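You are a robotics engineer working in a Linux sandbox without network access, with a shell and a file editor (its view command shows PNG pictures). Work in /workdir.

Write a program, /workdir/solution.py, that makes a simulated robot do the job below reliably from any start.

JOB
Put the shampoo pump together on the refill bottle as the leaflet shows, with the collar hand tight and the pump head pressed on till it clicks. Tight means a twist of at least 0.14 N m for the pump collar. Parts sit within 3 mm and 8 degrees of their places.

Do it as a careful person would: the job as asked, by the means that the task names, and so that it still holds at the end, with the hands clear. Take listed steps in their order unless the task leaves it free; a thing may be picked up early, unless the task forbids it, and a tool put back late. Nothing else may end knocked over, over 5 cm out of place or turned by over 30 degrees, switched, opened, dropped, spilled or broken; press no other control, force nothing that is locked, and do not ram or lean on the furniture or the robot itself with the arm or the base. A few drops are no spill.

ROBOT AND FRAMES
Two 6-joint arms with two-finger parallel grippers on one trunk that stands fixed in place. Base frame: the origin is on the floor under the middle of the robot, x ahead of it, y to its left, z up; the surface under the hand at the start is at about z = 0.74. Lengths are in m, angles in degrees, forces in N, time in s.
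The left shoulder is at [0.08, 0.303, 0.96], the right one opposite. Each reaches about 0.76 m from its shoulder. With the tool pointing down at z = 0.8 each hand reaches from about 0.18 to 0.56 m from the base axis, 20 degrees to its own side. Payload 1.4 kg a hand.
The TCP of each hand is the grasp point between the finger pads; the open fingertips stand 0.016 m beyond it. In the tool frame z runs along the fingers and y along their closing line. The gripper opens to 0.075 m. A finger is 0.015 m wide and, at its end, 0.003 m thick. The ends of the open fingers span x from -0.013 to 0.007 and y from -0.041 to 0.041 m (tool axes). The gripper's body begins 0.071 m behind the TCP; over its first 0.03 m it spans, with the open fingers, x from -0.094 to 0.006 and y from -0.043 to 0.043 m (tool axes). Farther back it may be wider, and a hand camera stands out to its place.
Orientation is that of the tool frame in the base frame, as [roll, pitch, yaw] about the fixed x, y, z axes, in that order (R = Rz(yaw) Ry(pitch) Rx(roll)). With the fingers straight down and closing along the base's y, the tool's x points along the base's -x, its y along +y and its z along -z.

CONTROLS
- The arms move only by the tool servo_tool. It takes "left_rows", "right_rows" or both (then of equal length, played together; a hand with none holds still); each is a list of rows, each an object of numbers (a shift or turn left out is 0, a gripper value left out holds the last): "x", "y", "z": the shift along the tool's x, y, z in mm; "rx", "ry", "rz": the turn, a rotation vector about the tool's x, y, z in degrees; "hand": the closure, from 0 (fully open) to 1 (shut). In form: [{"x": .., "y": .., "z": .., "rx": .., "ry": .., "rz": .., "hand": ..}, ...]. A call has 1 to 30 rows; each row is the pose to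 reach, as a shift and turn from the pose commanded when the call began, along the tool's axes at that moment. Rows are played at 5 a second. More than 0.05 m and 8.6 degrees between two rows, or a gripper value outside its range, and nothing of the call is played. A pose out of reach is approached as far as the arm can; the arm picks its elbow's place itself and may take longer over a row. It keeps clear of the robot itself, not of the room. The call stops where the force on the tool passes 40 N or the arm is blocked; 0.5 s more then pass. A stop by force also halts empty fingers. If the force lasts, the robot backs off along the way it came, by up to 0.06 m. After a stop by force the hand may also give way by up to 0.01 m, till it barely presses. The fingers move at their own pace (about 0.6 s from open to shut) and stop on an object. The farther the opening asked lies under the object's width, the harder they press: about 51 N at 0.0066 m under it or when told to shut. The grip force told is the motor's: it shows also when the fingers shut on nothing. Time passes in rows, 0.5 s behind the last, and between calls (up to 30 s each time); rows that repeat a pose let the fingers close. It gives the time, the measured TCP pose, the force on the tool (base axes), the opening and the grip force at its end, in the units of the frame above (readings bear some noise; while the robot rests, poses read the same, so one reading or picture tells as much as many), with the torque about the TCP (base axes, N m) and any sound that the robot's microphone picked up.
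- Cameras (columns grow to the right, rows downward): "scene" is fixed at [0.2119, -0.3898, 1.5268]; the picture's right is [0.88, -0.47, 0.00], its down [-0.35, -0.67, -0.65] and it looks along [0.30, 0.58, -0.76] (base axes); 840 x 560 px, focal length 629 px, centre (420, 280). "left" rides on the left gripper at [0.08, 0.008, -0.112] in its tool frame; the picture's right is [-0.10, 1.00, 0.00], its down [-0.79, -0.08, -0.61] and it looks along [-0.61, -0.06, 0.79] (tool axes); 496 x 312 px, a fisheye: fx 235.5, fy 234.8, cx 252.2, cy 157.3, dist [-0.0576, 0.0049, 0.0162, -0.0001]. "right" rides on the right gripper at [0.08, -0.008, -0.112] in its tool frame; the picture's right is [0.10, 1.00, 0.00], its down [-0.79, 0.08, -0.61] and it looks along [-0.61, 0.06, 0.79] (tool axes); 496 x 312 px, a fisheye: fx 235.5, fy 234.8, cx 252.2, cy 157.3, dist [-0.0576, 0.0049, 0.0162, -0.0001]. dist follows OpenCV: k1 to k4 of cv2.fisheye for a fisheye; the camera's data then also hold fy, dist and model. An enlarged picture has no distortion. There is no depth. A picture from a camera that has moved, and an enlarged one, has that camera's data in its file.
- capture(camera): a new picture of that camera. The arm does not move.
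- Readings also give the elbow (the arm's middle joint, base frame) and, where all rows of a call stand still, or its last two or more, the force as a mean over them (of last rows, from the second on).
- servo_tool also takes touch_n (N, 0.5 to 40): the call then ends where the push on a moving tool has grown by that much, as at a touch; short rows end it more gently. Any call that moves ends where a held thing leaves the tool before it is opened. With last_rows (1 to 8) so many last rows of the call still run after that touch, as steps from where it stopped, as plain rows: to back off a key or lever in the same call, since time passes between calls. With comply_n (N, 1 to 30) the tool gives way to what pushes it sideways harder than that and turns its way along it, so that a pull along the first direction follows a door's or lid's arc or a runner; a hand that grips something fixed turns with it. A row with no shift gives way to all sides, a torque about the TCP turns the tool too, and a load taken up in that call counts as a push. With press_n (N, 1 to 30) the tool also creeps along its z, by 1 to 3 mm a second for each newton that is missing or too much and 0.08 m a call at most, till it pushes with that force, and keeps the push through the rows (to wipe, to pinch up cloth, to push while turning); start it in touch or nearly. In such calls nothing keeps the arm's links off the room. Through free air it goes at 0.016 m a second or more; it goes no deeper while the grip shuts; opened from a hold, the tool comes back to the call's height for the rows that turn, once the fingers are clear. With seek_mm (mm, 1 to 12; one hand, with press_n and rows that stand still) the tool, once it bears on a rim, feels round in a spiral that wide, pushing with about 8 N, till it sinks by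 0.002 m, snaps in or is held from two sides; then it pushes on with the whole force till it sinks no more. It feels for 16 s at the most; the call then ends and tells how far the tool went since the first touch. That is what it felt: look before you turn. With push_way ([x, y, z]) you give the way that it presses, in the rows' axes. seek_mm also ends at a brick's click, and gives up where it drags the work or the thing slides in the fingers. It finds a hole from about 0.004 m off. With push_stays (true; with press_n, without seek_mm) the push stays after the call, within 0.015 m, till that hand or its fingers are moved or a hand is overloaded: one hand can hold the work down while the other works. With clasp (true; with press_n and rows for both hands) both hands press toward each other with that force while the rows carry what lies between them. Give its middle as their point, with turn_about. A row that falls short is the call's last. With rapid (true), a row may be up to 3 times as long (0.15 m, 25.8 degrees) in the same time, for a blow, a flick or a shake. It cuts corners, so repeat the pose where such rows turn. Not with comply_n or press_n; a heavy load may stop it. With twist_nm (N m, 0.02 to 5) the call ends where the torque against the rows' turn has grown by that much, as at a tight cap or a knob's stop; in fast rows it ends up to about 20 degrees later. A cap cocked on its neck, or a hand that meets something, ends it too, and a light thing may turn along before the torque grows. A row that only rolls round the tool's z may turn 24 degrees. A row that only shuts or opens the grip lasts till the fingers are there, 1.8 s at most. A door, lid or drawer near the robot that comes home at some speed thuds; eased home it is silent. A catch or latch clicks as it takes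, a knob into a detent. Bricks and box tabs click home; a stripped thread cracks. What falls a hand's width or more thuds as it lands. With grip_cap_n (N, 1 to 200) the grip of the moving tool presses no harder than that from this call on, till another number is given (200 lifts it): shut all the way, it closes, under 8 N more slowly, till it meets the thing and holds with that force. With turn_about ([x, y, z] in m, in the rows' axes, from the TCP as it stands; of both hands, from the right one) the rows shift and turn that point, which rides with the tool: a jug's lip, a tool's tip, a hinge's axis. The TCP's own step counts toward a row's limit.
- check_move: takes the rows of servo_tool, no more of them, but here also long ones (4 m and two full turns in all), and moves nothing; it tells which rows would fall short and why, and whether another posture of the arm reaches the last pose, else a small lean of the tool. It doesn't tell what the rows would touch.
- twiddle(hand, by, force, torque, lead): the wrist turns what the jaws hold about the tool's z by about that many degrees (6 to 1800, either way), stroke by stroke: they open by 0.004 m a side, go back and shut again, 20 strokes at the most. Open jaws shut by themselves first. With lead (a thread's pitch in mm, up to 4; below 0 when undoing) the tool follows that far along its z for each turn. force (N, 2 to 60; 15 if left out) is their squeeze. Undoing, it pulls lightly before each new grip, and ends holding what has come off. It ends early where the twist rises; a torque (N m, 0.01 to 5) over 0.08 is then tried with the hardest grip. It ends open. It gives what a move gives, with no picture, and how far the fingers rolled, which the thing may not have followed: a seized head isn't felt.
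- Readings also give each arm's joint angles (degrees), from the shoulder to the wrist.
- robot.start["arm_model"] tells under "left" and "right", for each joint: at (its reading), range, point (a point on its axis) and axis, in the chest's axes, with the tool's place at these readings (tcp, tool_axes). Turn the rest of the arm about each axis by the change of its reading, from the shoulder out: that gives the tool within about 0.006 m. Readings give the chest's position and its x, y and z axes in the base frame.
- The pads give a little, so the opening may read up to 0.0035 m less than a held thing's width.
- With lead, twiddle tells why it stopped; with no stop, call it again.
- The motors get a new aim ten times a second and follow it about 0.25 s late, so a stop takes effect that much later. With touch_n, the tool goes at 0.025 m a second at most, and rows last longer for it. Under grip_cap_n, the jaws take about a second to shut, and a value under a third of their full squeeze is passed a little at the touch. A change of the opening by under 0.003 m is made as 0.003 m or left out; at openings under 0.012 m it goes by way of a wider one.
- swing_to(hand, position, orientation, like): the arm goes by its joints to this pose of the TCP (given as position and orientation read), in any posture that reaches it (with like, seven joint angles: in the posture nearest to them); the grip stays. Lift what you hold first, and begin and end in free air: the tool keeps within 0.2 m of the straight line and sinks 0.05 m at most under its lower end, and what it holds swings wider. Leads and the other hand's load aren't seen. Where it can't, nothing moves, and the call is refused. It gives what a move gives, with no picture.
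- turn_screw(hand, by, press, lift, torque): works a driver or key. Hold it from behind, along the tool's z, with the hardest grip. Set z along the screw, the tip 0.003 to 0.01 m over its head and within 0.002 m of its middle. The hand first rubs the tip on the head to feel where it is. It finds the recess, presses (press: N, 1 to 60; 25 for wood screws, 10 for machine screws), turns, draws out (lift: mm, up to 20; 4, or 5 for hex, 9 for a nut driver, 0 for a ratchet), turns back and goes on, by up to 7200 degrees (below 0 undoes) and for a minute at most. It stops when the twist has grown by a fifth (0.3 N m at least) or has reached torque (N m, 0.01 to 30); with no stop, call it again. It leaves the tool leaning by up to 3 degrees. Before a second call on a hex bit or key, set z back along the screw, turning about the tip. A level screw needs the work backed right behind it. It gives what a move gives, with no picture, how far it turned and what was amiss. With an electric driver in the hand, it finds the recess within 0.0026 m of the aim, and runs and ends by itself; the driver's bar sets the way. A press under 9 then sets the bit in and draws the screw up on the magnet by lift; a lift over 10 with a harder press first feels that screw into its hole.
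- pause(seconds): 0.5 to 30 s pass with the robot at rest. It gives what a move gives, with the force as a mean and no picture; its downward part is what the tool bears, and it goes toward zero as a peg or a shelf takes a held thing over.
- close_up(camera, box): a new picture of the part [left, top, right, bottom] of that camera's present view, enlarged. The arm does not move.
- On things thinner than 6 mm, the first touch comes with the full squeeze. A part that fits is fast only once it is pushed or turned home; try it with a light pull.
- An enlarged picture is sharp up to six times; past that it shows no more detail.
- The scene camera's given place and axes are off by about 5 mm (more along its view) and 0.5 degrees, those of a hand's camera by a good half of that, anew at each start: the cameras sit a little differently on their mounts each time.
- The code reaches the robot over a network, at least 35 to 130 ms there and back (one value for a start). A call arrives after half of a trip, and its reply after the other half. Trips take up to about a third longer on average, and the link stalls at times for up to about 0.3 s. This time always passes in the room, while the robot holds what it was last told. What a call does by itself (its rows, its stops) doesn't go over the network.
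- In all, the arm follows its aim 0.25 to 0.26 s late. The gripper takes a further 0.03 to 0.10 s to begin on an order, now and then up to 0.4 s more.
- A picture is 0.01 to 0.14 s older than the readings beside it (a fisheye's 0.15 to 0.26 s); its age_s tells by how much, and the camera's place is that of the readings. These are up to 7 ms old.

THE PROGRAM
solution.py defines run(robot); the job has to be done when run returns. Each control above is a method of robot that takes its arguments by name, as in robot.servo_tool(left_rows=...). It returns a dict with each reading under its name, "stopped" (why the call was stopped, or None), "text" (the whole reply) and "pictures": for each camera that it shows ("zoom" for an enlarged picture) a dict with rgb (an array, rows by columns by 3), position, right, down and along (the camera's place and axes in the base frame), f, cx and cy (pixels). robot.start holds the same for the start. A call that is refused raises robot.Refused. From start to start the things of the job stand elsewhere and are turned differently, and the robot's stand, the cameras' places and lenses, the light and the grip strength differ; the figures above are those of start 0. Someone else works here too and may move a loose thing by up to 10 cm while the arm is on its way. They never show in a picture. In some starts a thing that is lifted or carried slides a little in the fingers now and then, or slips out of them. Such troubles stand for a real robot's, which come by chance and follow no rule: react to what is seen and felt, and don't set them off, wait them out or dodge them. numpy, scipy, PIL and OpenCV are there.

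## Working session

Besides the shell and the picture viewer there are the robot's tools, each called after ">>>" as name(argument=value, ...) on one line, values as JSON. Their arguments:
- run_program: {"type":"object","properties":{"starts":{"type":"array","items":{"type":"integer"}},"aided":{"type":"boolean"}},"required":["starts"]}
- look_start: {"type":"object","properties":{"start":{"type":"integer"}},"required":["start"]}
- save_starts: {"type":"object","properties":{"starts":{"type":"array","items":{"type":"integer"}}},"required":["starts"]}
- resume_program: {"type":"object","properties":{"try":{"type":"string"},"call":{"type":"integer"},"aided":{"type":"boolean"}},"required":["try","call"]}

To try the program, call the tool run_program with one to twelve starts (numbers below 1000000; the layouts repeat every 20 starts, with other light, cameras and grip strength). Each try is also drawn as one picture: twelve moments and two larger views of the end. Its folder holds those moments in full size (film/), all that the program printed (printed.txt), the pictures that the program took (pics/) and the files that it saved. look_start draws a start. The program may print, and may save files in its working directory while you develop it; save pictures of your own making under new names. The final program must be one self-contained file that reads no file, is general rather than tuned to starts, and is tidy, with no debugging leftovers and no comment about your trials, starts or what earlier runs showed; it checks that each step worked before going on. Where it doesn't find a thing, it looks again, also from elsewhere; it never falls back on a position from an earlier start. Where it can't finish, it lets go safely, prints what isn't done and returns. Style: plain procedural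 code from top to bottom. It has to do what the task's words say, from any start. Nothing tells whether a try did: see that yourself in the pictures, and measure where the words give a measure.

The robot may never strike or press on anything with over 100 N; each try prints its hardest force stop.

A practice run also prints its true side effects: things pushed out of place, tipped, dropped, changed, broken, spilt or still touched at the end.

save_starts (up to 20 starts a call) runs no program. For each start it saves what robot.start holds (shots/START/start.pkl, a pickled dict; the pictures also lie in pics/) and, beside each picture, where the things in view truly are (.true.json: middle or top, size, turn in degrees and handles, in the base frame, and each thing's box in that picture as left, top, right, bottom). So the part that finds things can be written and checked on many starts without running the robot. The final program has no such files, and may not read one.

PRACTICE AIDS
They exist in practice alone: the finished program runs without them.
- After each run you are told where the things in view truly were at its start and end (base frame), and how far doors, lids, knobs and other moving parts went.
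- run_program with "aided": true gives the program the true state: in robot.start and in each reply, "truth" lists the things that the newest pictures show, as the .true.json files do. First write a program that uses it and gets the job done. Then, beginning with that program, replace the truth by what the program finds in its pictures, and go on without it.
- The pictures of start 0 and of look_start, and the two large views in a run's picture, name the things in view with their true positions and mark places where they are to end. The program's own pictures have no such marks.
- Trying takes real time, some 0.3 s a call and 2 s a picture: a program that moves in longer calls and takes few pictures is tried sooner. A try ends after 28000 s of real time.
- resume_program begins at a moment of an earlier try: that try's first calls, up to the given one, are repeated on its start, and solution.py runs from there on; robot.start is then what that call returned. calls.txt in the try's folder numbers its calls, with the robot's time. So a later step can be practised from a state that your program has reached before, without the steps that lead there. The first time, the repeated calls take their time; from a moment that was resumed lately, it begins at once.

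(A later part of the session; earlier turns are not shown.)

```bash
cd /workdir; cat src/d_models.py src/e_fit.py
```

```text
# ---------------------------------------------------------------- the things and the grippers

def sphere(radius, height):
    return [(radius * np.sin(a * RAD) * (a < 180), height - radius * np.cos(a * RAD)) for a in range(0, 181, 20)]


# Each body stands on z = 0 the way up that it is built in. The nozzle, and the bottle's label turned by 90, face x.
VALVE_BOARD = [box((-85, -75, 0), (85, 75, 8)), box((-15.5, 25, 7), (15.5, 56, 80))]
PLUNGER_BOARD = [box((-80, -75, 0), (80, 75, 8))]
BODIES = {
    "bottle": solid("amber", [(0, 0), (26.5, 0), (28.6, 2.5), (28.6, 83), (26.3, 92), (18.6, 102.3), (18.6, 122),
                              (16.3, 122), (16.3, 3), (0, 3)], spacing=2.5, slop=0.8),
    "seal": solid("red", [(12.7, 0), (14.2, 0), (15.6, 1.4), (15.6, 6), (18.5, 6), (18.5, 11), (13.7, 11),
                          (12.7, 10)]),
    "barrel": solid("white", [(0, 0), (2.4, 0), (3.5, 1), (3.5, 69), (9, 69), (12.25, 74), (12.25, 119), (18.3, 119),
                              (18.3, 123), (13, 123), (13, 131), (11, 131), (9.9, 129.8), (9.9, 75), (0, 75)]),
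    "ball": solid("black", sphere(6.5, 6.5)),
    "spring": solid("white", [(0, 0), (8.9, 0), (8.9, 29.8), (0, 29.8)], wiry=True),
    "piston": solid("blue", [(0, 0), (7.8, 0), (9, 1.2), (9, 11), (8, 11.7), (5.9, 11.7), (5.9, 48.5), (4.5, 50),
                             (0, 50)]),
    "collar": solid("black", [(20, 0), (22.9, 0), (22.9, 30.5), (22, 33.3), (21, 35.5), (6.6, 35.5), (6.6, 32.3),
                              (20, 32.3)]),
    "head": solid("black", [(6.2, 0), (10.4, 0), (10.4, 12.4), (14, 12.4), (14, 21.8), (12, 24), (0, 24), (0, 12),
                            (6.2, 12)], [box((12, -4, 14), (46, 4, 21)), box((39.5, -2.2, 8), (44, 2.2, 15))]),
    "valve board": solid("pine", blocks=VALVE_BOARD + [stud(6, 7, 16, 56, 32), stud(11.5, 7, 12, -51, -39)], spacing=8),
    "plunger board": solid("pine", blocks=PLUNGER_BOARD + [stud(6, 7, 16, -22, -42), stud(15, 7, 16, -43, 40)],
                           spacing=8),
}
for thing in BODIES.values():
    thing["skin"] = skin(np.vstack(thing["pieces"]), 7)
# What a camera makes out of a lying thing. Of the mirror-bright ball, that is the patch where it reflects the room.
LOOKS = {**BODIES, "ball": solid("grey", sphere(4.6, 8.9), spacing=1),
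         "valve board": solid("pine", blocks=VALVE_BOARD, spacing=5),
         "plunger board": solid("pine", blocks=PLUNGER_BOARD, spacing=5)}
POST = solid("pine", blocks=VALVE_BOARD[1:], spacing=8)
PARTS = ["seal", "barrel", "ball", "spring", "piston", "collar", "head"]
BOARDS = ["valve board", "plunger board"]
LABEL = 71.0  # how far the label reaches round the bottle to either side of its middle
DECK = solid("black", blocks=[box((-80, -415, TABLE), (162, 415, 893))], spacing=100)  # what the arms stand on
WALL = solid("white", blocks=[box((-200, 565, TABLE), (1000, 700, 1600))], spacing=300)  # seen from between the boards

OPEN = 75.0
# A finger's cross-sections in the tool frame: z, x from and to, thickness.
SECTIONS = [(15.5, -4.2, 4.4, 0.8), (14, -5.4, 6.1, 2.5), (-0.5, -18.3, 6.1, 5.1), (-12.5, -31, 6, 7.4),
            (-32.5, -51, 9.5, 13), (-48, -80, 13, 22), (-53, -94, 15, 27), (-64, -94, 15, 27)]


def finger_blocks(side):
    cuts = [[(x, side * y, z) for x in (low, high) for y in (0, thick)] for z, low, high, thick in SECTIONS]
    return [np.array(sum(cuts[a:b], []), float) for a, b in ((0, 3), (2, 4), (3, 5), (4, 6), (5, 8))]


CUBE = np.array([15.5, 23, 15.5])
PALM_BLOCKS = [box((-94, -45, -88), (8, 45, -62)), stud(31, -170, -86, -44, 0), box((-96, -25, -122), (-70, 25, -86))]
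CAMERA_BLOCKS = [box((-20, -14, -130), (78, 14, -114)), at(shift(87, 0, -121.5) @ ry(-37.5), box(-CUBE, CUBE))]
PALM = solid("black", blocks=PALM_BLOCKS, spacing=20)
CAMERA = solid("black", blocks=CAMERA_BLOCKS, spacing=20)
FINGERS = {side: solid("black", blocks=finger_blocks(side), spacing=6) for side in (-1, 1)}
FINGERTIPS = {side: solid("black", blocks=finger_blocks(side)[:2], spacing=0.6) for side in (-1, 1)}
for fingertip in FINGERTIPS.values():
    fingertip["edges"] = fingertip["edges"][fingertip["edges"][:, 0, 2] > -5]
PALM_SKIN = np.vstack([skin(block, 14) for block in PALM_BLOCKS + CAMERA_BLOCKS])
FINGER_SKIN = np.vstack([skin(block, spacing) for block, spacing in zip(finger_blocks(1), (3, 5, 7, 10, 12))])
TIPS = shift(z=12)


# ---------------------------------------------------------------- fitting models to pictures

SEEN, WELL_SEEN = 0.4, 0.58  # shares of a thing's edges that the pictures bear out


def ramp(x, low, high):
    return np.minimum(np.maximum((x - low) / (high - low), 0), 1)


def tones(rgb):
    """Redness, blueness and brightness, as logarithms. Where red is burnt out, it is judged by the blue."""
    logs = np.log(np.asarray(rgb, np.float32) + 4)
    red, blue = logs[..., 0] - logs[..., 1], logs[..., 2] - logs[..., 1]
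    return np.stack([np.where(rgb[..., 0] > 248, np.maximum(red, -0.72 * blue), red), blue, logs[..., 1]], -1)


def table_tones(rgb, usual):
    """The table's tones in one picture: the camera's usual ones, at the brightness of this exposure."""
    sample = tones(rgb[::8, ::8]).reshape(-1, 3)
    light = sample[(norm(sample[:, :2] - usual[:2]) < 0.09) & (abs(sample[:, 2] - usual[2]) < 0.6), 2]
    return np.array([*usual[:2], np.median(np.r_[light, np.full(150, usual[2])])], np.float32)


def likeness(colour, rgb, table):
    """How well pixels match a named colour, from 0 to 1, judged against the table's tones."""
    red, blue, light = np.moveaxis(tones(rgb) - table, -1, 0)
    cool = blue - red
    if colour == "red":
        return ramp(np.minimum(red, red + blue + 0.1), 0.15, 0.35)
    if colour == "blue":
        return ramp(cool, 0.6, 0.85)
    if colour == "amber":
        return ramp(cool, -0.18, -0.38) * ramp(red + blue, 0.3, 0.15)
    if colour == "pine":
        return (0.4 + 0.6 * ramp(red + 0.65 * blue, -0.015, -0.05)) * ramp(cool, 0.33, 0.23)
    grey = ramp(cool, 0.18, 0.33) * ramp(cool, 0.85, 0.65)
    if colour == "white":
        return grey * ramp(light, -0.7, -0.35)
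    if colour == "black":
        dark = ramp(light, -0.65, -1.0) * ramp(abs(cool - 0.25), 0.65, 0.45)
        return np.maximum(dark, grey * ramp(light, 0.25, -0.05))
    return grey


def project(view, points):
    p = at(inv(view["T"]), points)
    return p[..., :2] / np.maximum(p[..., 2:], 1) * view["f"] + [view["cx"] - 0.5, view["cy"] - 0.5]


def visible_edges(view, body, T, others):
    """A body's edge points that the view shows, with tangents, outward ways and which lie on the silhouette."""
    eye = view["T"][:3, 3]
    points, tangents, outward, contour = outline(body, at(inv(T), eye))
    points, tangents, outward = at(T, points), tangents @ T[:3, :3].T, unit(outward @ T[:3, :3].T)
    across = np.cross(tangents, unit(points - eye))
    pixels = project(view, points)
    keep = np.flatnonzero((norm(across) > 0.3) & ((pixels > 6) & (pixels < len(view["rgb"]) - 7)).all(1))
    across = unit(across) * np.sign((across * outward).sum(1))[:, None]
    keep = keep[~hidden(points[keep] + 0.3 * outward[keep], eye, body, T, -0.1)]
    for other, place, margin in others:
        keep = keep[~hidden(points[keep] + unit(eye - points[keep]) * margin, eye, other, place, margin)]
    beyond = points[keep] + 0.7 * across[keep]
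    free = contour[keep] & ~hidden(beyond + (beyond - eye), eye, body, T, 0)
    return points[keep], tangents[keep], across[keep], free


def coils(view, T):
    """A picture, from 0 to 60, of where a view shows the spring at T.

    It is known by thin wires side by side across its axis, and against the table also by its colour.
    """
    middle = at(T, BODIES["spring"]["middle"])
    way = unit(project(view, middle + T[:3, 2]) - project(view, middle)) * view["f"] / norm(middle - view["T"][:3, 3])

    def smoothed(picture, how, length):
        half = (way * length / 2).clip(-40, 40).round().astype(int)
        size = abs(half).max()
        line = cv2.line(np.zeros((2 * size + 1, 2 * size + 1), np.uint8), size - half, size + half, 1)
        return cv2.morphologyEx(picture, how, line)

    picture = tones(view["rgb"]) @ np.float32([[0, -2], [0, 2], [1, 0]])
    thin = norm(smoothed(picture, cv2.MORPH_CLOSE, 3.5) - smoothed(picture, cv2.MORPH_OPEN, 3.5))
    grey = likeness("grey", view["rgb"], view["table"])
    wires = np.maximum(ramp(thin, 0.08, 0.4) * (0.25 + 0.75 * grey), grey * (middle[2] < TABLE + 60))
    return 60 * smoothed(wires, cv2.MORPH_CLOSE, 7)


def edge_offsets(view, body, points, tangents, across, free, reach):
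    """How far across each edge point the picture's edge lies, how much it counts, and how plain it is."""
    pixels = project(view, points)
    step = project(view, points + across) - pixels
    along = project(view, points + tangents) - pixels
    s = np.linspace(-1, 1, 31) * max(1.3 * reach, 7 / np.median(norm(step)))
    beside = np.array([-0.3, 0, 0.3]) * body["spacing"]
    grid = pixels[:, None] + s[:, None] * step[:, None] + beside[:, None, None, None] * along[:, None]
    rgb = cv2.remap(view["coils" if body["wiry"] else "rgb"], grid.reshape(-1, len(s), 2).astype(np.float32), None,
                    cv2.INTER_LINEAR, borderMode=cv2.BORDER_REPLICATE).reshape(3, len(points), len(s), -1).mean(0)
    like = rgb[..., 0] / 60 if body["wiry"] else likeness(body["colour"], rgb, view["table"])
    slope = norm(rgb[:, 4:-2] + rgb[:, 5:-1] - rgb[:, 1:-5] - rgb[:, 2:-4]) / 2
    within, without = (like[:, :-6] + like[:, 1:-5]) / 2, (like[:, 5:-1] + like[:, 6:]) / 2
    gate = np.where(free[:, None], within * (1 - 0.75 * without) + 0.06, 0.4 * within * without + 0.02)
    clear = np.maximum(slope - np.quantile(slope, 0.25, axis=1)[:, None], 0)
    merit = (gate * clear ** 2 / (clear ** 2 + 100))[:, 1:-1]
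    merit *= (slope[:, 1:-1] >= slope[:, :-2]) & (slope[:, 1:-1] >= slope[:, 2:])
    k = (merit * np.exp(-(s[4:-4] / s[-4]) ** 2) * clear[:, 1:-1] ** 0.3).argmax(1)
    rows = np.arange(len(k))
    a, b, c = slope[rows, k], slope[rows, k + 1], slope[rows, k + 2]
    offset = s[k + 4] + np.clip((a - c) / np.minimum(a - 2 * b + c, -1e-6) / 2, -1, 1) * (s[1] - s[0])
    return offset, merit[rows, k], ramp(clear[rows, k + 1], 2.5, 7) * (0.5 + 0.5 * like[:, :15].max(1))


def leverage(frame, points, across):
    """How far each of the six motions of a frame carries the points across their edges."""
    way = across @ frame[:3, :3]
    return np.c_[way, np.cross(at(inv(frame), points), way) * RAD]


def fit(views, guesses, others=(), reaches=(5, 4, 3, 2, 1.4, 1, 1)):
    """Lay models onto their edges in several views at once.

    guesses maps a name to (body, pose, frame, doubt): doubt says how far the pose may be off along and about the
    axes of frame. Bodies may ride on the body. Views taken from one stand of a camera share its error. Returns the
    poses; for each the share of its visible edges that the pictures bear out; and the cameras.
    """
    if "spring" in guesses:
        views = [dict(view, coils=coils(view, guesses["spring"][1])) for view in views]
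    stands = {view["stand"]: view for view in views}
    keys = list(guesses) + list(stands)
    doubt = np.concatenate([guess[3] for guess in guesses.values()] + [view["doubt"] for view in stands.values()])
    slot = {key: slice(6 * i, 6 * i + 6) for i, key in enumerate(keys)}
    x = np.zeros(len(doubt))
    for reach in reaches:
        poses = {name: moved(T, frame, x[slot[name]]) for name, (_, T, frame, _) in guesses.items()}
        members = [(name, member, poses[name] @ P) for name, (body, *_) in guesses.items()
                   for member, P in [(body, np.eye(4)), *body["riders"]]]
        rows, names = [], []
        for view, (name, body, T) in itertools.product(views, members):
            seen = dict(view, T=moved(view["T"], view["T"], x[slot[view["stand"]]]))
            rest = [(other, P, 0) for _, other, P in members if other is not body]
            points, tangents, across, free = visible_edges(seen, body, T, [*view["hands"], *others, *rest])
            if len(points) < 4:
                continue
            offset, merit, plain = edge_offsets(seen, body, points, tangents, across, free, reach)
            J = np.zeros((len(points), len(x)))
            J[:, slot[name]] = leverage(guesses[name][2], points, across)
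            J[:, slot[view["stand"]]] = -leverage(view["T"], points, across)
            pixel, slop = norm(points - seen["T"][:3, 3]) / view["f"], np.full(len(points), body["slop"])
            rows.append(np.c_[offset + J @ x, merit * (free | (reach < 2.5)), pixel, plain, slop, J])
            names += [name] * len(points)
        if not rows:
            return poses, dict.fromkeys(guesses, 0), {stand: view["T"] for stand, view in stands.items()}
        rows = np.concatenate(rows)
        (target, merit, pixel, plain, slop), J = rows[:, :5].T, rows[:, 5:]
        for width in (1, 0.5, 0.3, 0.2):
            scale = np.hypot(width * reach, pixel)
            weight = merit / (1 + ((target - J @ x) / scale) ** 2) ** 2 / (slop ** 2 + pixel ** 2 + reach ** 2 / 25)
            x = np.linalg.solve(J.T @ (J * weight[:, None]) + np.diag(doubt ** -2.0), J.T @ (weight * target))
    agrees = plain * (abs(target - J @ x) < slop + pixel)
    support = {name: np.average(agrees, weights=(np.array(names) == name) / slop) if names.count(name) >= 12 else 0
               for name in guesses}
    return ({name: moved(T, frame, x[slot[name]]) for name, (_, T, frame, _) in guesses.items()}, support,
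            {stand: moved(view["T"], view["T"], x[slot[stand]]) for stand, view in stands.items()})


def fit_hard(views, guesses, others, names, tries=12):
    """Fit, and start anew from farther off for as long as the pictures do not bear out the named things well."""
    best, rng = fit(views, guesses, others), np.random.default_rng(0)
    needed = sum(best[1].values()) + 0.08
    for turn in range(tries):
        name = min(names, key=best[1].get)
        if best[1][name] > WELL_SEEN:
            break
        body, T, frame, doubt = guesses[name]
        if turn % 3:
            result = fit(views, guesses | {name: (body, moved(T, frame, rng.normal(0, 2 * doubt)), frame, doubt)}, others)
        else:
            shaken = [dict(view, T=moved(view["T"], view["T"], rng.normal(0, view["doubt"]) * bool(turn))) for view in views]
            result = fit(shaken, guesses, others, (11, 9, 7, 5, 4, 3, 2, 1.4, 1, 1))
        if sum(result[1].values()) > needed:
            best, needed = result, sum(result[1].values())
    return best
```

```bash
cd /workdir; cat src/i_find.py src/k_survey.py
```

```text
# ---------------------------------------------------------------- finding things

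WORKSPACE = np.array([[290.0, -430], [680, 560]])
STANDING, LYING, UPSIDE_DOWN = (0, 24), (80, 100), (156, 180)
STANCES = {"seal": [STANDING, UPSIDE_DOWN], "barrel": [(75, 105)], "spring": [STANDING, LYING],
           "piston": [STANDING, LYING], "collar": [STANDING, LYING, UPSIDE_DOWN], "head": [STANDING, LYING, UPSIDE_DOWN],
           "bottle": [(0, 0)]}


def covered(view, bodies):
    """Which pixels of a view the bodies cover, with a little to spare."""
    mask = np.zeros(view["rgb"].shape[:2], np.uint8)
    for body, T, _ in bodies:
        for piece in body["pieces"]:
            if at(inv(view["T"]) @ T, piece)[:, 2].max() > 10:
                cv2.fillConvexPoly(mask, cv2.convexHull(project(view, at(T, piece)).astype(np.int32)), 1)
    return cv2.dilate(mask, np.ones((7, 7))) > 0


def sample(view, picture, points, others):
    """The values of a picture made from a view at points in space; NaN where the view does not show them."""
    picture = np.pad(np.where(covered(view, [*view["hands"], *others]), np.nan, picture), 1, constant_values=np.nan)
    column, row = np.clip(project(view, points) + 1.5, 0, len(picture) - 1).astype(np.int32).T
    return picture[row, column]


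def presence(views, body, points, others):
    """How well the views agree that each point is filled with the body's colour, from 0 to 1."""
    total, count = np.full(len(points), np.log(0.2), np.float32), np.ones(len(points), np.float32)
    live = np.arange(len(points))
    for view in views:
        like = likeness(body["colour"], view["rgb"], view["table"])
        if body["wiry"]:
            size = int(5 * view["f"] / norm(points[len(points) // 2] - view["T"][:3, 3])) + 2
            like = cv2.morphologyEx(like, cv2.MORPH_CLOSE, np.ones((size, size)))
        values = sample(view, np.log(0.08 + cv2.blur(like, (3, 3))), points[live], others)
        total[live] += np.nan_to_num(values)
        count[live] += np.isfinite(values)
        live = live[(count[live] < 6) | (total[live] > count[live] * np.log(0.12))]
    return np.exp(total / count)


def plan_view(views, mix, region, cell, height, others):
    """What the views agree on for a level plane, as a mix of tones. Returns its grid and the values there."""
    grid = np.mgrid[tuple(slice(a, b, cell) for a, b in zip(*region))]
    points = np.c_[grid.reshape(2, -1).T, np.full(grid[0].size, height)]
    layers = np.array([sample(view, (tones(cv2.blur(view["rgb"], (3, 3))) - view["table"]) @ mix, points, others)
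                       for view in views])
    layers[0, np.isnan(layers).all(0)] = 0
    return grid, np.nanmedian(layers, 0).reshape(grid[0].shape), np.isfinite(layers).sum(0).reshape(grid[0].shape)


def find_boards(views):
    """Enter the two boards in places: pale rectangles in a plan of the table that is made from all the views."""
    cell = 2.5
    grid, plan, _ = plan_view(views, [-5, -3.2, 1], WORKSPACE, cell, TABLE + 5, around())
    plan = plan.clip(-0.3, 0.5)
    yaws, scores = np.arange(-134, -45, 1.5), []
    for yaw in yaws:
        score = 0
        for side, (length, away) in enumerate([(75, 82), (82, 75)] * 2):
            u, v, _ = at(rz(-yaw - 90 * side), np.mgrid[-48:49, -48:49, :1].reshape(3, -1).T * cell).T
            step = (abs(v) < length) * (away - u) * np.exp(-((away - u) / 6) ** 2)
            score += np.sqrt(cv2.filter2D(plan, -1, step.reshape(97, 97) / abs(step).sum()).clip(0))
        scores.append(score)
    scores, found = np.array(scores), []
    for _ in BOARDS:
        k, i, j = np.unravel_index(scores.argmax(), scores.shape)
        found.append(shift(*grid[:, i, j], TABLE) @ rz(yaws[k]))
        log("  board", found[-1], yaws[k], scores.max())  # DEBUG
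        scores[:, norm(np.moveaxis(grid, 0, -1) - grid[:, i, j]) < 150] = 0
    log("  next", scores.max())  # DEBUG
    for name, T in zip(BOARDS, sorted(found, key=lambda T: -T[1, 3])):
        poses, _, _ = fit(best_views(views, name, T, 12), {name: guess(name, T, (4, 1, 0.01, 2))}, around())
        places[name] = poses[name]


def probes(body, inner, outer, count=140):
    """Points near the body's surface, at signed distances between inner and outer."""
    corners = np.vstack(body["pieces"])
    points = np.random.default_rng(0).uniform(corners.min(0) - outer - 1, corners.max(0) + outer + 1, (20000, 3))
    d = distance(body, points)
    return points[(d > inner) & (d < outer)][:count]


def glints(views, others, region):
    """Poses for the ball, with scores: small cool patches that have warm wood all round them."""
    ring = (abs(norm(np.moveaxis(np.mgrid[-7:8, -7:8], 0, -1)) - 6) < 0.6).astype(np.uint8)
    found = []
    for floor in (TABLE, TABLE + 8):
        grid, cool, count = plan_view(views, [-1, 1, 0], region + [[-12], [12]], 1.5, floor + 8.5, others)
        score = (cv2.blur(cool, (4, 4)) - cv2.dilate(cool, ring)) * (count > 1)
        peaks = np.argwhere(score == cv2.dilate(score, np.ones((15, 15))))
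        found += [(shift(*grid[:, i, j], floor), score[i, j]) for i, j in peaks]
    return sorted(found, key=lambda item: -item[1])[:4]


def candidates(views, name, others, region):
    """For each way in which a thing may rest, the poses that best fill the space that has its colour, with scores."""
    body, rng = LOOKS[name], np.random.default_rng(0)
    cell, top = (5, 870) if name == "bottle" else (3, 806)
    low = np.r_[region[0], TABLE - 4]
    grid = np.mgrid[tuple(slice(a, b, cell) for a, b in zip(low, [*region[1], top]))].astype(np.float32)
    points = grid.reshape(3, -1).T
    volume = presence(views, body, points, others)
    odds = np.maximum(volume.astype(float) - 0.2, 1e-3) ** 3
    volume = np.pad(volume.reshape(grid.shape[1:]), 1)
    inside, outside = probes(body, -2, -0.4) - body["middle"], probes(body, 3, 7) - body["middle"]
    hull = np.vstack(BODIES[name]["pieces"])
    hull = hull[ConvexHull(hull).vertices] - body["middle"]
    weights = np.r_[np.full(len(inside), 1 / len(inside)), np.full(len(outside), -0.8 / len(outside))]

    def rested(angles, p):
        R = Rotation.from_euler("zyz", angles, degrees=True).as_matrix()
        below = (R[:, 2] @ hull.T).min(1)
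        p[:, 2] = np.clip(p[:, 2] + below, TABLE - 3, TABLE + (0 if name == "bottle" else 9)) - below
        index = (np.vstack([inside, outside]) @ R.mT + (p[:, None] - low)) / cell + 1
        return angles, p, map_coordinates(volume, index.transpose(2, 0, 1), order=1) @ weights

    found = []
    for least, most in STANCES[name]:
        limits = np.array([[-999, least, -999], [999, most, 999]])
        angles = rng.uniform(*limits, (1500, 3))
        p = points[rng.choice(len(points), len(angles), p=odds / odds.sum())] - Rotation.from_euler(
            "zyz", angles, degrees=True).apply(inside[rng.integers(len(inside), size=len(angles))])
        angles, p, score = rested(angles, p)
        for size in np.geomspace(1, 0.1, 30):
            turns = rng.normal(size=p.shape) * size * min(700 / body["radius"], 25)
            trial = rested(np.clip(angles + turns, *limits), p + rng.normal(size=p.shape) * size * (2 + body["radius"] / 8))
            better = trial[2] > score
            angles[better], p[better], score[better] = (values[better] for values in trial)
            keep = np.argsort(-score)[:max(int(0.88 * len(score)), 120)]
            angles, p, score = angles[keep], p[keep], score[keep]
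        best = []
        for (spin, tilt, yaw), middle, value in zip(angles, p, score):
            T = shift(*middle) @ rz(yaw) @ ry(tilt) @ rz(spin) @ shift(*-body["middle"])
            if len(best) < 2 and all(apart(name, T, other) > body["radius"] for other, _ in best):
                best.append((T, value))
        found += best
    return [(T, value) for T, value in found if value > 0.75 * max(value for _, value in found)]


def apart(name, A, B):
    """How far two poses of a thing differ, leaving out what its symmetry hides."""
    body = BODIES[name]
    ends = body["middle"] + body["radius"] * np.array([UP, -UP] + [[1, 0, 0]] * (name == "head"))
    turned = norm(at(A, ends[::-1]) - at(B, ends)).max() if name == "spring" else np.inf
    return min(norm(at(A, ends) - at(B, ends)).max(), turned)


def around(*skipped):
    """The bodies that stand about, with their poses, leaving out the named ones; with the bottle, all on it."""
    skipped += tuple(built) * ("bottle" in skipped)
    return [(BODIES[name], T, 1.0) for name, T in places.items() if name not in skipped] + list(fixed.values())


def best_views(views, name, T, count):
    """The views that show most of a thing, and largest."""
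    worth = []
    for view in views:
        points = visible_edges(view, LOOKS[name], T, [*view["hands"], *around(name)])[0]
        worth.append(len(points) * min(view["f"], 500) / norm(T[:3, 3] - view["T"][:3, 3]) ** 1.5)
    return [views[i] for i in np.argsort(worth)[::-1][:count] if worth[i]]


def guess(name, T, doubt, *skipped):
    """A guess for fit that may be off by so many mm and degrees, across and along the vertical.

    On the bottle ride the parts that show there, leaving out the named ones.
    """
    across, high, tilt, yaw = doubt
    frame = shift(*at(T, LOOKS[name]["middle"]))
    riders = [(BODIES[part], inv(places["bottle"]) @ places[part]) for part in built[1:]
              if name == "bottle" and part not in ("ball", "spring", *skipped)]
    return dict(LOOKS[name], riders=riders), T, frame, np.array([across, across, high, tilt, tilt, yaw], float)


def find(views, name, region=WORKSPACE):
    """Search the views for a thing. Returns its likeliest pose and the share of its edges that they bear out."""
    others = around(name, *BOARDS) + [(POST, places[BOARDS[0]], 1)]
    doubt = {"bottle": (5, 3, 0.3, 0.01), "ball": (3, 3, 0.01, 0.01)}.get(name, (4, 3, 12, 12))
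    results = [(0, None, 0)]
    for T, score in glints(views, others, region) if name == "ball" else candidates(views, name, others, region):
        if score > 0.05:
            poses, support, _ = fit(best_views(views, name, T, 8), {name: guess(name, T, doubt)}, around(name))
            log("  candidate", name, T, score, poses[name], support[name])  # DEBUG
            results.append((support[name] ** 2 * score, poses[name], support[name]))
    return max(results, key=lambda result: result[0])[1:]


def label_yaw(views, T):
    """How the bottle at T is turned, from the two upright edges of its label, and how plain these are."""
    cameras = fit(views, {"bottle": guess("bottle", T, (0.01, 0.01, 0.01, 0.01))}, around("bottle"))[2]
    out, heights = disc(1, 0, count=360), np.arange(26, 66, 2.0)
    points = T[:3, 3] + 28.7 * out + heights[:, None, None] * UP
    steps = []
    for view in views:
        view = dict(view, T=cameras[view["stand"]])
        light = sample(view, tones(view["rgb"])[..., 2], points.reshape(-1, 3), around("bottle", *BOARDS))
        light = light.reshape(len(heights), -1)
        light[:, (unit(view["T"][:3, 3] - points[0]) * out).sum(1) < 0.25] = np.nan
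        step = sum(np.roll(light, -k, 1) - np.roll(light, k, 1) for k in (1, 2, 3, 4)) / 4
        steps.append(np.median(np.nan_to_num(step), 0))
    steps = np.mean(steps, 0)
    score = np.roll(steps, int(LABEL)) - np.roll(steps, -int(LABEL))
    return score.argmax() + 90.0, score.max()


def find_leaflet(spots):
    """A block that covers the leaflet, from the printed spots on its leaning face; else a wall behind the things."""
    spots = spots[(spots[:, 0] > 600) & (spots[:, 0] < 950) & (abs(spots[:, 1]) < 500) & (spots[:, 2] > TABLE + 15)]
    if len(spots) < 15:
        return solid("white", blocks=[box((690, -600, TABLE), (750, 600, TABLE + 320))], spacing=50), np.eye(4), 1.0
    a, b, c = spots[np.random.default_rng(0).integers(len(spots), size=(3, 300))]
    normals = unit(np.cross(b - a, c - a))
    near = (abs(((spots[:, None] - a) * normals).sum(-1)) < 4) & (norm(normals) > 0.5)
    spots = spots[near[:, near.sum(0).argmax()]]
    back = np.linalg.svd(spots - spots.mean(0))[2][2]
    back *= np.sign(back[0])
    side = unit(np.cross(UP, back))
    T = pose(np.c_[back, side, np.cross(back, side)], spots.mean(0))
    width = at(inv(T), spots)[:, 1]
    T = T @ shift(0, (width.min() + width.max()) / 2, (TABLE - T[2, 3]) / T[2, 2])
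    half = max(420 - np.ptp(width) / 2, np.ptp(width) / 2) + 5
    return solid("white", blocks=[box((0, -half, 0), (60, half, 320))], spacing=50), T, 1.0


def headroom(name, T):
    """How far a thing at T is above what it would rest on."""
    points = at(T, BODIES[name]["edges"][:, 0])
    boards = [distance(LOOKS[board], at(inv(places[board]), points)).min() for board in BOARDS]
    return min(points[:, 2].min() - TABLE, *boards)


def level():
    """Tilt and lift the calibrated frame till the things rest on the table and the boards. Returns that change."""
    things, middle, x = [name for name in places if name not in BOARDS], shift(500, 50, TABLE), np.zeros(3)
    for board in BOARDS:
        places[board][2, 3] = TABLE
    levers = np.array([[1, places[name][1, 3] - 50, 500 - places[name][0, 3]] for name in things]) * [1, RAD, RAD]
    for width in (4, 2, 1, 1):
        change = moved(np.eye(4), middle, np.r_[0, 0, x, 0])
        error = np.array([headroom(name, change @ places[name]) for name in things])
        weighted = levers.T / (1 + (error / width) ** 2) ** 2
        x = np.linalg.solve(weighted @ levers + np.diag([0.02, 2, 2]), weighted @ (levers @ x - error))
    log("level", x, dict(zip(things, error)))  # DEBUG
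    for arm in arms.values():
        arm["base"] = change @ arm["base"]
    for name in things:
        places[name] = change @ places[name]
    return change


# ---------------------------------------------------------------- the first look round

# Joint angles, well above everything on the table, that show it from many sides and turn every joint.
SURVEY = np.array([[-19, 33, 71, 70, 85, -62], [-13, -11, 136, 3, 75, -51], [23, -6, 134, 6, 106, -82],
                   [14, 39, 61, 79, 96, -20], [12, 29, 77, 65, 105, 50], [5, 13, 109, 20, 58, 71],
                   [-4, -22, 139, 19, 86, -1], [24, -31, 114, 73, 117, 53], [-25, 21, 106, 82, 56, 39]], float)


def wake(robot):
    for hand in SIDE:
        picture = robot.start["pictures"][hand]
        lens = {key: picture[key] for key in ("f", "fy", "cx", "cy", "dist")} | {"size": picture["rgb"].shape[:2]}
        arms[hand] = {"base": np.eye(4), "offset": np.zeros(6), "lens": lens, "holds": {}, "shut": False,
                      "mount": inv(read_pose(robot.start, hand) @ JAWS) @ camera_pose(picture)}
    note(robot.start)
    for hand in SIDE:
        ease(robot, hand)


def look_round(robot):
    """Take both hands through the survey poses. Returns fisheye shots for calibration and enlarged views."""
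    shots, views = [], []
    for step, (left, right) in enumerate([(REST, REST), *zip(SURVEY, np.roll(SURVEY, -4, 0))]):
        follow(robot, {hand: sweep(hand, arms[hand]["q"], q) for hand, q in zip(SIDE, (left, right))})
        note(robot.pause(seconds=0.5))
        for hand, s in SIDE.items():
            rgb = robot.capture(camera=hand)["pictures"][hand]["rgb"]
            shots.append({"hand": hand, "q": arms[hand]["q"], "grey": cv2.cvtColor(rgb, cv2.COLOR_RGB2GRAY)})
            if step == 0:
                arms[hand]["table"] = np.median(tones(rgb[10:90, 150:350]), (0, 1))
                arms[hand]["mount doubt"] = 0.4 if fit_mount(robot, hand) else 3
            else:
                views += [close_up(robot, hand, [500, s * y, TABLE], 170) for y in (90, 350)]
    return shots, [view for view in views if view]


def survey(robot):
    """Look round, calibrate the arms, and enter everything that is seen in places."""
    wake(robot)
    shots, views = look_round(robot)
    spots = calibrate(shots)
    for hand, arm in arms.items():
        arm["table"] = np.median([tones(view["rgb"][::8, ::8]) for view in views if view["hand"] == hand], (0, 1, 2))
    for view in views:
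        locate_view(view)["table"] = table_tones(view["rgb"], arms[view["hand"]]["table"])
    fixed.update(deck=(DECK, np.eye(4), 1.0), leaflet=find_leaflet(spots))
    find_boards(views)
    fixed["wall"] = (WALL, shift(y=np.mean([places[board][1, 3] for board in BOARDS])), 1.0)
    for name in ("bottle", "collar", "piston", "seal", "barrel", "head", "spring", "ball"):
        T, support = find(views, name)
        if support > 0.28:
            places[name] = T
        if support < 0.65 or name == "spring" and T[2, 2] < 0.985:
            unsure.add(name)
    fixed["leaflet"] = find_leaflet(at(level(), spots))
```

```bash
cd /workdir; cat src/c_shape.py | head -140; cat dev/lg.sh; cat dev/fake.py | head -120; ls; ls runs 2>/dev/null | head
```

```text
# ---------------------------------------------------------------- shapes

CELL = 0.25


def box(low, high):
    return np.array(list(itertools.product(*zip(low, high))), float)


def disc(radius, z, x=0.0, y=0.0, count=16):
    a = np.linspace(0, 2 * np.pi, count, endpoint=False)
    return np.c_[x + radius * np.cos(a), y + radius * np.sin(a), np.full(count, z)]


def stud(radius, low, high, x, y):
    return np.vstack([disc(radius, z, x, y, 10) for z in (low, high)])


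def skin(corners, spacing):
    """Points spread over the faces of a convex block."""
    points = []
    for a, b, c in corners[ConvexHull(corners).simplices]:
        n = int(max(norm(b - a), norm(c - a), norm(c - b)) / spacing) + 1
        points += [a + (i * (b - a) + j * (c - a)) / n for i in range(n + 1) for j in range(n + 1 - i)]
    points = np.array(points)
    return np.vstack([corners, points[np.unique((points // spacing), axis=0, return_index=True)[1]]])


def solid(colour, profile=(), blocks=(), spacing=1.5, wiry=False, slop=0.3):
    """A body made of a closed (radius, height) profile turned about z and of convex blocks.

    Its edges are listed as rows of point, tangent and the normals of the two faces that meet there. Slop says how
    far the edges in a picture may lie from them.
    """
    ring = np.array(profile, float).reshape(-1, 2)
    body = {"profile": ring, "normals": unit(np.roll(ring, -1, 0) - ring)[:, ::-1] * [1, -1],
            "planes": [], "spacing": spacing, "colour": colour, "wiry": wiry, "slop": slop, "riders": []}
    body["pieces"] = [np.vstack([disc(*a), disc(*b)]) for a, b in zip(ring, ring[1:]) if a[1] != b[1]] + list(blocks)
    edges = []
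    for (r, z), before, after in zip(ring, np.roll(body["normals"], 1, 0), body["normals"]):
        a = np.linspace(0, 2 * np.pi, int(2 * np.pi * r / spacing), endpoint=False)
        out = np.c_[np.cos(a), np.sin(a), 0 * a]
        edges.append(np.stack([out * r + UP * z, np.cross(UP, out), out * before[0] + UP * before[1],
                               out * after[0] + UP * after[1]], 1))
    if len(ring):
        body["field"] = profile_field(ring)
    for corners in blocks:
        hull = ConvexHull(corners)
        normals = hull.equations[:, :3]
        body["planes"].append(np.unique(hull.equations.round(4), axis=0))
        for face, k in np.ndindex(hull.neighbors.shape):
            other = hull.neighbors[face, k]
            if face < other and normals[face] @ normals[other] < 0.9999:
                a, b = hull.points[np.delete(hull.simplices[face], k)]
                edges.append([[p, unit(b - a), normals[face], normals[other]] for p in dots(a, b, spacing)])
    edges = np.concatenate(edges)
    body["edges"] = edges[distance(body, edges[:, 0] + 0.4 * (edges[:, 2] + edges[:, 3])) > 0.1]
    body["middle"] = (edges[:, 0].min(0) + edges[:, 0].max(0)) / 2
    body["half"] = abs(np.vstack(body["pieces"]) - body["middle"]).max(0)
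    body["radius"] = norm(edges[:, 0] - body["middle"]).max()
    return body


def dots(a, b, spacing):
    count = max(int(norm(b - a) / spacing + 0.5), 1)
    return a + (np.arange(count)[:, None] + 0.5) / count * (b - a)


def profile_field(ring):
    """Signed distances to a profile on a grid that reaches 5 mm beyond it."""
    r, z = np.meshgrid(np.arange(0, ring[:, 0].max() + 5, CELL), np.arange(-5, ring[:, 1].max() + 5, CELL))
    grid = np.stack([r, z], -1)
    nearest, inside = np.full(r.shape, np.inf), np.zeros(r.shape, bool)
    for a, b in zip(ring, np.roll(ring, -1, 0)):
        if a[0] or b[0]:
            t = np.clip((grid - a) @ (b - a) / ((b - a) @ (b - a)), 0, 1)
            nearest = np.minimum(nearest, norm(grid - a - t[..., None] * (b - a)))
        if a[1] != b[1]:
            inside ^= ((a[1] > z) != (b[1] > z)) & (r < a[0] + (z - a[1]) * (b[0] - a[0]) / (b[1] - a[1]))
    return np.where(inside, -nearest, nearest)


def distance(body, points):
    """Signed distance from points in the body's frame to the body."""
    d = np.full(points.shape[:-1], np.inf)
    if "field" in body:
        r, z = np.hypot(points[..., 0], points[..., 1]) / CELL, (points[..., 2] + 5) / CELL
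        rows, columns = body["field"].shape
        i, j = np.minimum(np.maximum(z, 0), rows - 1), np.minimum(r, columns - 1)
        d = body["field"][(i + 0.5).astype(int), (j + 0.5).astype(int)] + 0.9 * CELL * np.hypot(z - i, r - j)
    for planes in body["planes"]:
        d = np.minimum(d, (points @ planes[:, :3].T + planes[:, 3]).max(-1))
    return d


def outline(body, eye):
    """The edges that face an eye in the body's frame: points, tangents, outward ways, and which are contours."""
    point, tangent, first, second = body["edges"].transpose(1, 0, 2)
    sight = unit(eye - point)
    a, b = (sight * first).sum(1), (sight * second).sum(1)
    contour = (a > 0) != (b > 0)
    keep = contour | ((np.minimum(a, b) > 0.2) & ((first * second).sum(1) < 0.8))
    rows = [(point[keep], tangent[keep], (first + second)[keep], contour[keep])]
    ring, away = body["profile"], np.hypot(eye[0], eye[1])
    for start, end, (out, up) in zip(ring, np.roll(ring, -1, 0), body["normals"]):
        c = (out * start[0] + up * (start[1] - eye[2])) / (out * away + 1e-9)
        if out > 0.05 and abs(c) < 1:
            along = dots(start, end, body["spacing"])
            for a in heading(eye) * RAD + np.arccos(c) * np.array([-1, 1]):
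                frame, ones = np.array([[np.cos(a), np.sin(a), 0], UP]), np.ones((len(along), 1))
                rows.append((along @ frame, ones * ([-up, out] @ frame), ones * ([out, up] @ frame), ones[:, 0] > 0))
    return [np.concatenate(column) for column in zip(*rows)]


def hidden(points, eye, body, T, margin):
    """Which points have the body at T, grown by margin, between them and the eye."""
    points, eye = at(inv(T), points), at(inv(T), eye)
    way, length = unit(eye - points), norm(eye - points)
    nearest = ((body["middle"] - points) * way).sum(1)
    half = (body["radius"] + max(margin, 0)) ** 2 - norm(body["middle"] - points) ** 2 + nearest ** 2
    half = np.sqrt(np.maximum(half, 0))
    t, end = np.maximum(nearest - half, 0.7), np.minimum(nearest + half, length)
    blocked = np.zeros(len(points), bool)
    live = np.flatnonzero(t < end)
    while len(live):
        d = distance(body, points[live] + t[live, None] * way[live]) - margin
        blocked[live[d < 0]] = True
        t[live] += np.maximum(d, 1.2)
        live = live[(d >= 0) & (t[live] < end[live])]
    return blocked
#!/bin/bash
# lg.sh RUN START FROM TO [pattern]
awk -v a=$3 -v b=$4 '$1>=a && $1<=b' runs/$1_start$2/log.txt | grep -v "candidate\|stops so far: [0-9]*$" | grep -E "${5:-.}" | cut -c1-${W:-200}
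"""Dry run of solution.py on a kinematic robot with perfect perception: python3 fake.py START"""
import os,sys,pickle,numpy as np
k=sys.argv[1];os.makedirs(f'/tmp/fake_start{k}',exist_ok=True);os.chdir(f'/tmp/fake_start{k}');open('log.txt','w')
exec(compile(open('/workdir/solution.py').read(),'/workdir/solution.py','exec'))
class Fake:
    class Refused(Exception): pass
    def __init__(s):
        s.start=pickle.load(open(f'/workdir/shots/{k}/start.pkl','rb'));s.T={h:read_pose(s.start,h) for h in SIDE};s.w={h:75 for h in SIDE};s.t=0
        s.truth=list(pickle.load(open(f'/workdir/data/survey{k}.pkl','rb'))['truth'].values())
    def reply(s):
        r={'stopped':None,'text':'','time':s.t,'truth':s.truth}
        for h,T in s.T.items():
            r.update({h+'_position':T[:3,3]/1e3,h+'_orientation':Rotation.from_matrix(T[:3,:3]).as_euler('xyz',degrees=True),h+'_grip_width':s.w[h]/1e3,h+'_force':[0,0,0],h+'_mean force':[0,0,0],h+'_finger_force':0,h+'_wrist_torque':[0,0,0]})
        return r
    def servo_tool(s,**k):
        for h in SIDE:
            T0=last=s.T[h];rows=k.get(h+'_rows',[]);assert len(rows)<=30
            for r in rows:
                T=T0@pose(rot([r.get(a,0) for a in('rx','ry','rz')]),[r.get(a,0) for a in 'xyz']);g=gap(last,T);assert norm(g[:3])<50 and norm(g[3:])<8.6,g;last=T
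                if 'hand' in r: s.w[h]=75*(1-r['hand']) if r['hand']<1 or 'grip_cap_n' not in k else s.width
            s.T[h]=last
        s.t+=.7+.2*max(len(k.get(h+'_rows',[])) for h in SIDE);return s.reply()
    def swing_to(s,**k): return s.reply()
    def twiddle(s,**k): return s.reply()
    def pause(s,**k): return s.reply()
    def close_up(s,**k): s.t+=.1;DEV['pics']=DEV.get('pics',0)+1;return {'pictures':{'zoom':{'rgb':np.full((496,496,3),100,np.uint8),'f':900,'cx':248,'cy':248}}}
R=Fake();PLAY*=0;DROOP*=0;SHAKE*=0;STIFFNESS*=1e3
def find(views,name,*a,**kw): return places[name],1.
def fit(views,g,*a,**kw): return {n:x[1] for n,x in g.items()},{n:1. for n in g},{}
def fit_hard(views,g,others,name,*a):
    r=fit(views,g)
    if 'spring' in g and 'spring' in places and 'bottle' in g: r[1]['spring']=0
    return r[0],r[1],{v['stand']:v['T'] for v in views}
def label_yaw(v,T): return DEV['truth']['refill bottle']['yaw'],1
def report(*a): pass
def checkpoint(t): log('CHECK',t,'cpu',time.process_time())
def survey(robot):
    cached(robot)
    if START==4: places['barrel']=pickle.load(open('/workdir/data/bak/found4.pkl','rb'))[0]['barrel']
_reach,_stroke=reach,stroke
def reach(robot,name,grasp,*a,**kw): R.width=grasp.width;return _reach(robot,name,grasp,*a,**kw)
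def stroke(robot,hand,a,b):
    R.width=45.8;_stroke(robot,hand,a,b);d=min((a-b)/120,places['collar'][2,3]-TABLE-TIGHT);places['collar']=raised(places['collar'],-d);return d<.1
_jaws=jaws
def jaws(robot,hand,o,f=0):
    if f and arms[hand]['holds']: R.width=arms[hand]['width']
    return _jaws(robot,hand,o,f)
run(R);print(k,'sim',R.t,'calls',DEV['calls'],'pics',DEV.get('pics'),'cpu',time.process_time(),flush=True)
build.py
data
data_bak013
dev
pics
runs
shots
solution.py
src
src_013
src_old1
start0
survey.py
002_start0
003_start0
004_start0
004_start1
004_start2
004_start3
005_start0
005_start1
005_start2
005_start3
```

```bash
cd /workdir; python3 dev/mont.py 390 "015s28:0194,0200,0206,0340,0344,0401"; cat dev/mont.py; cat dev/q1.py
```

```text
import cv2,sys,glob,numpy as np
size=int(sys.argv[1]);cols=1560//size;ims=[]
for pat in sys.argv[2:]:
    r,rest=pat.split(':');r,k=r.split('s')
    for c in rest.split(','):
      for f in sorted(glob.glob(f'/workdir/runs/{int(r):03d}_start{k}/ov/{c.zfill(4) if c.isdigit() else c}*.jpg')):
        im=cv2.imread(f);h=im.shape[0]
        for i in range(im.shape[1]//h):
            t=cv2.resize(im[:,i*h:(i+1)*h],(size,size),interpolation=cv2.INTER_AREA)
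            cv2.putText(t,f's{k} '+f.split('/')[-1][:-4],(3,12),0,.4,(255,255,255),1);ims.append(t)
while len(ims)%cols: ims.append(np.zeros_like(ims[0]))
cv2.imwrite('/workdir/pics/v.png',np.vstack([np.hstack(ims[i:i+cols]) for i in range(0,len(ims),cols)]))
from lib import *
def loadov(f):
    d=pickle.load(open(f,'rb'));arms.clear();arms.update(d['arms']);places.clear();places.update(d['places']);built[:]=d['built'];fixed.clear()
    for v in d['views']: v['rgb']=cv2.imdecode(v['rgb'],1);locate_view(v)
    d['others']=[((POST if n=='post' else BODIES[n]),T,m) for n,T,m in d['others'] if n]
    return d
if __name__=='__main__':
    ims=[]
    for f in sys.argv[2:]:
        d=loadov(f)
        for v in d['views']:
            print(v['table'])
            ims+=[v['rgb'],np.repeat((likeness(sys.argv[1],v['rgb'],v['table'])*255).astype(np.uint8)[...,None],3,2)]
    sheet(ims,cols=6,size=260)
```

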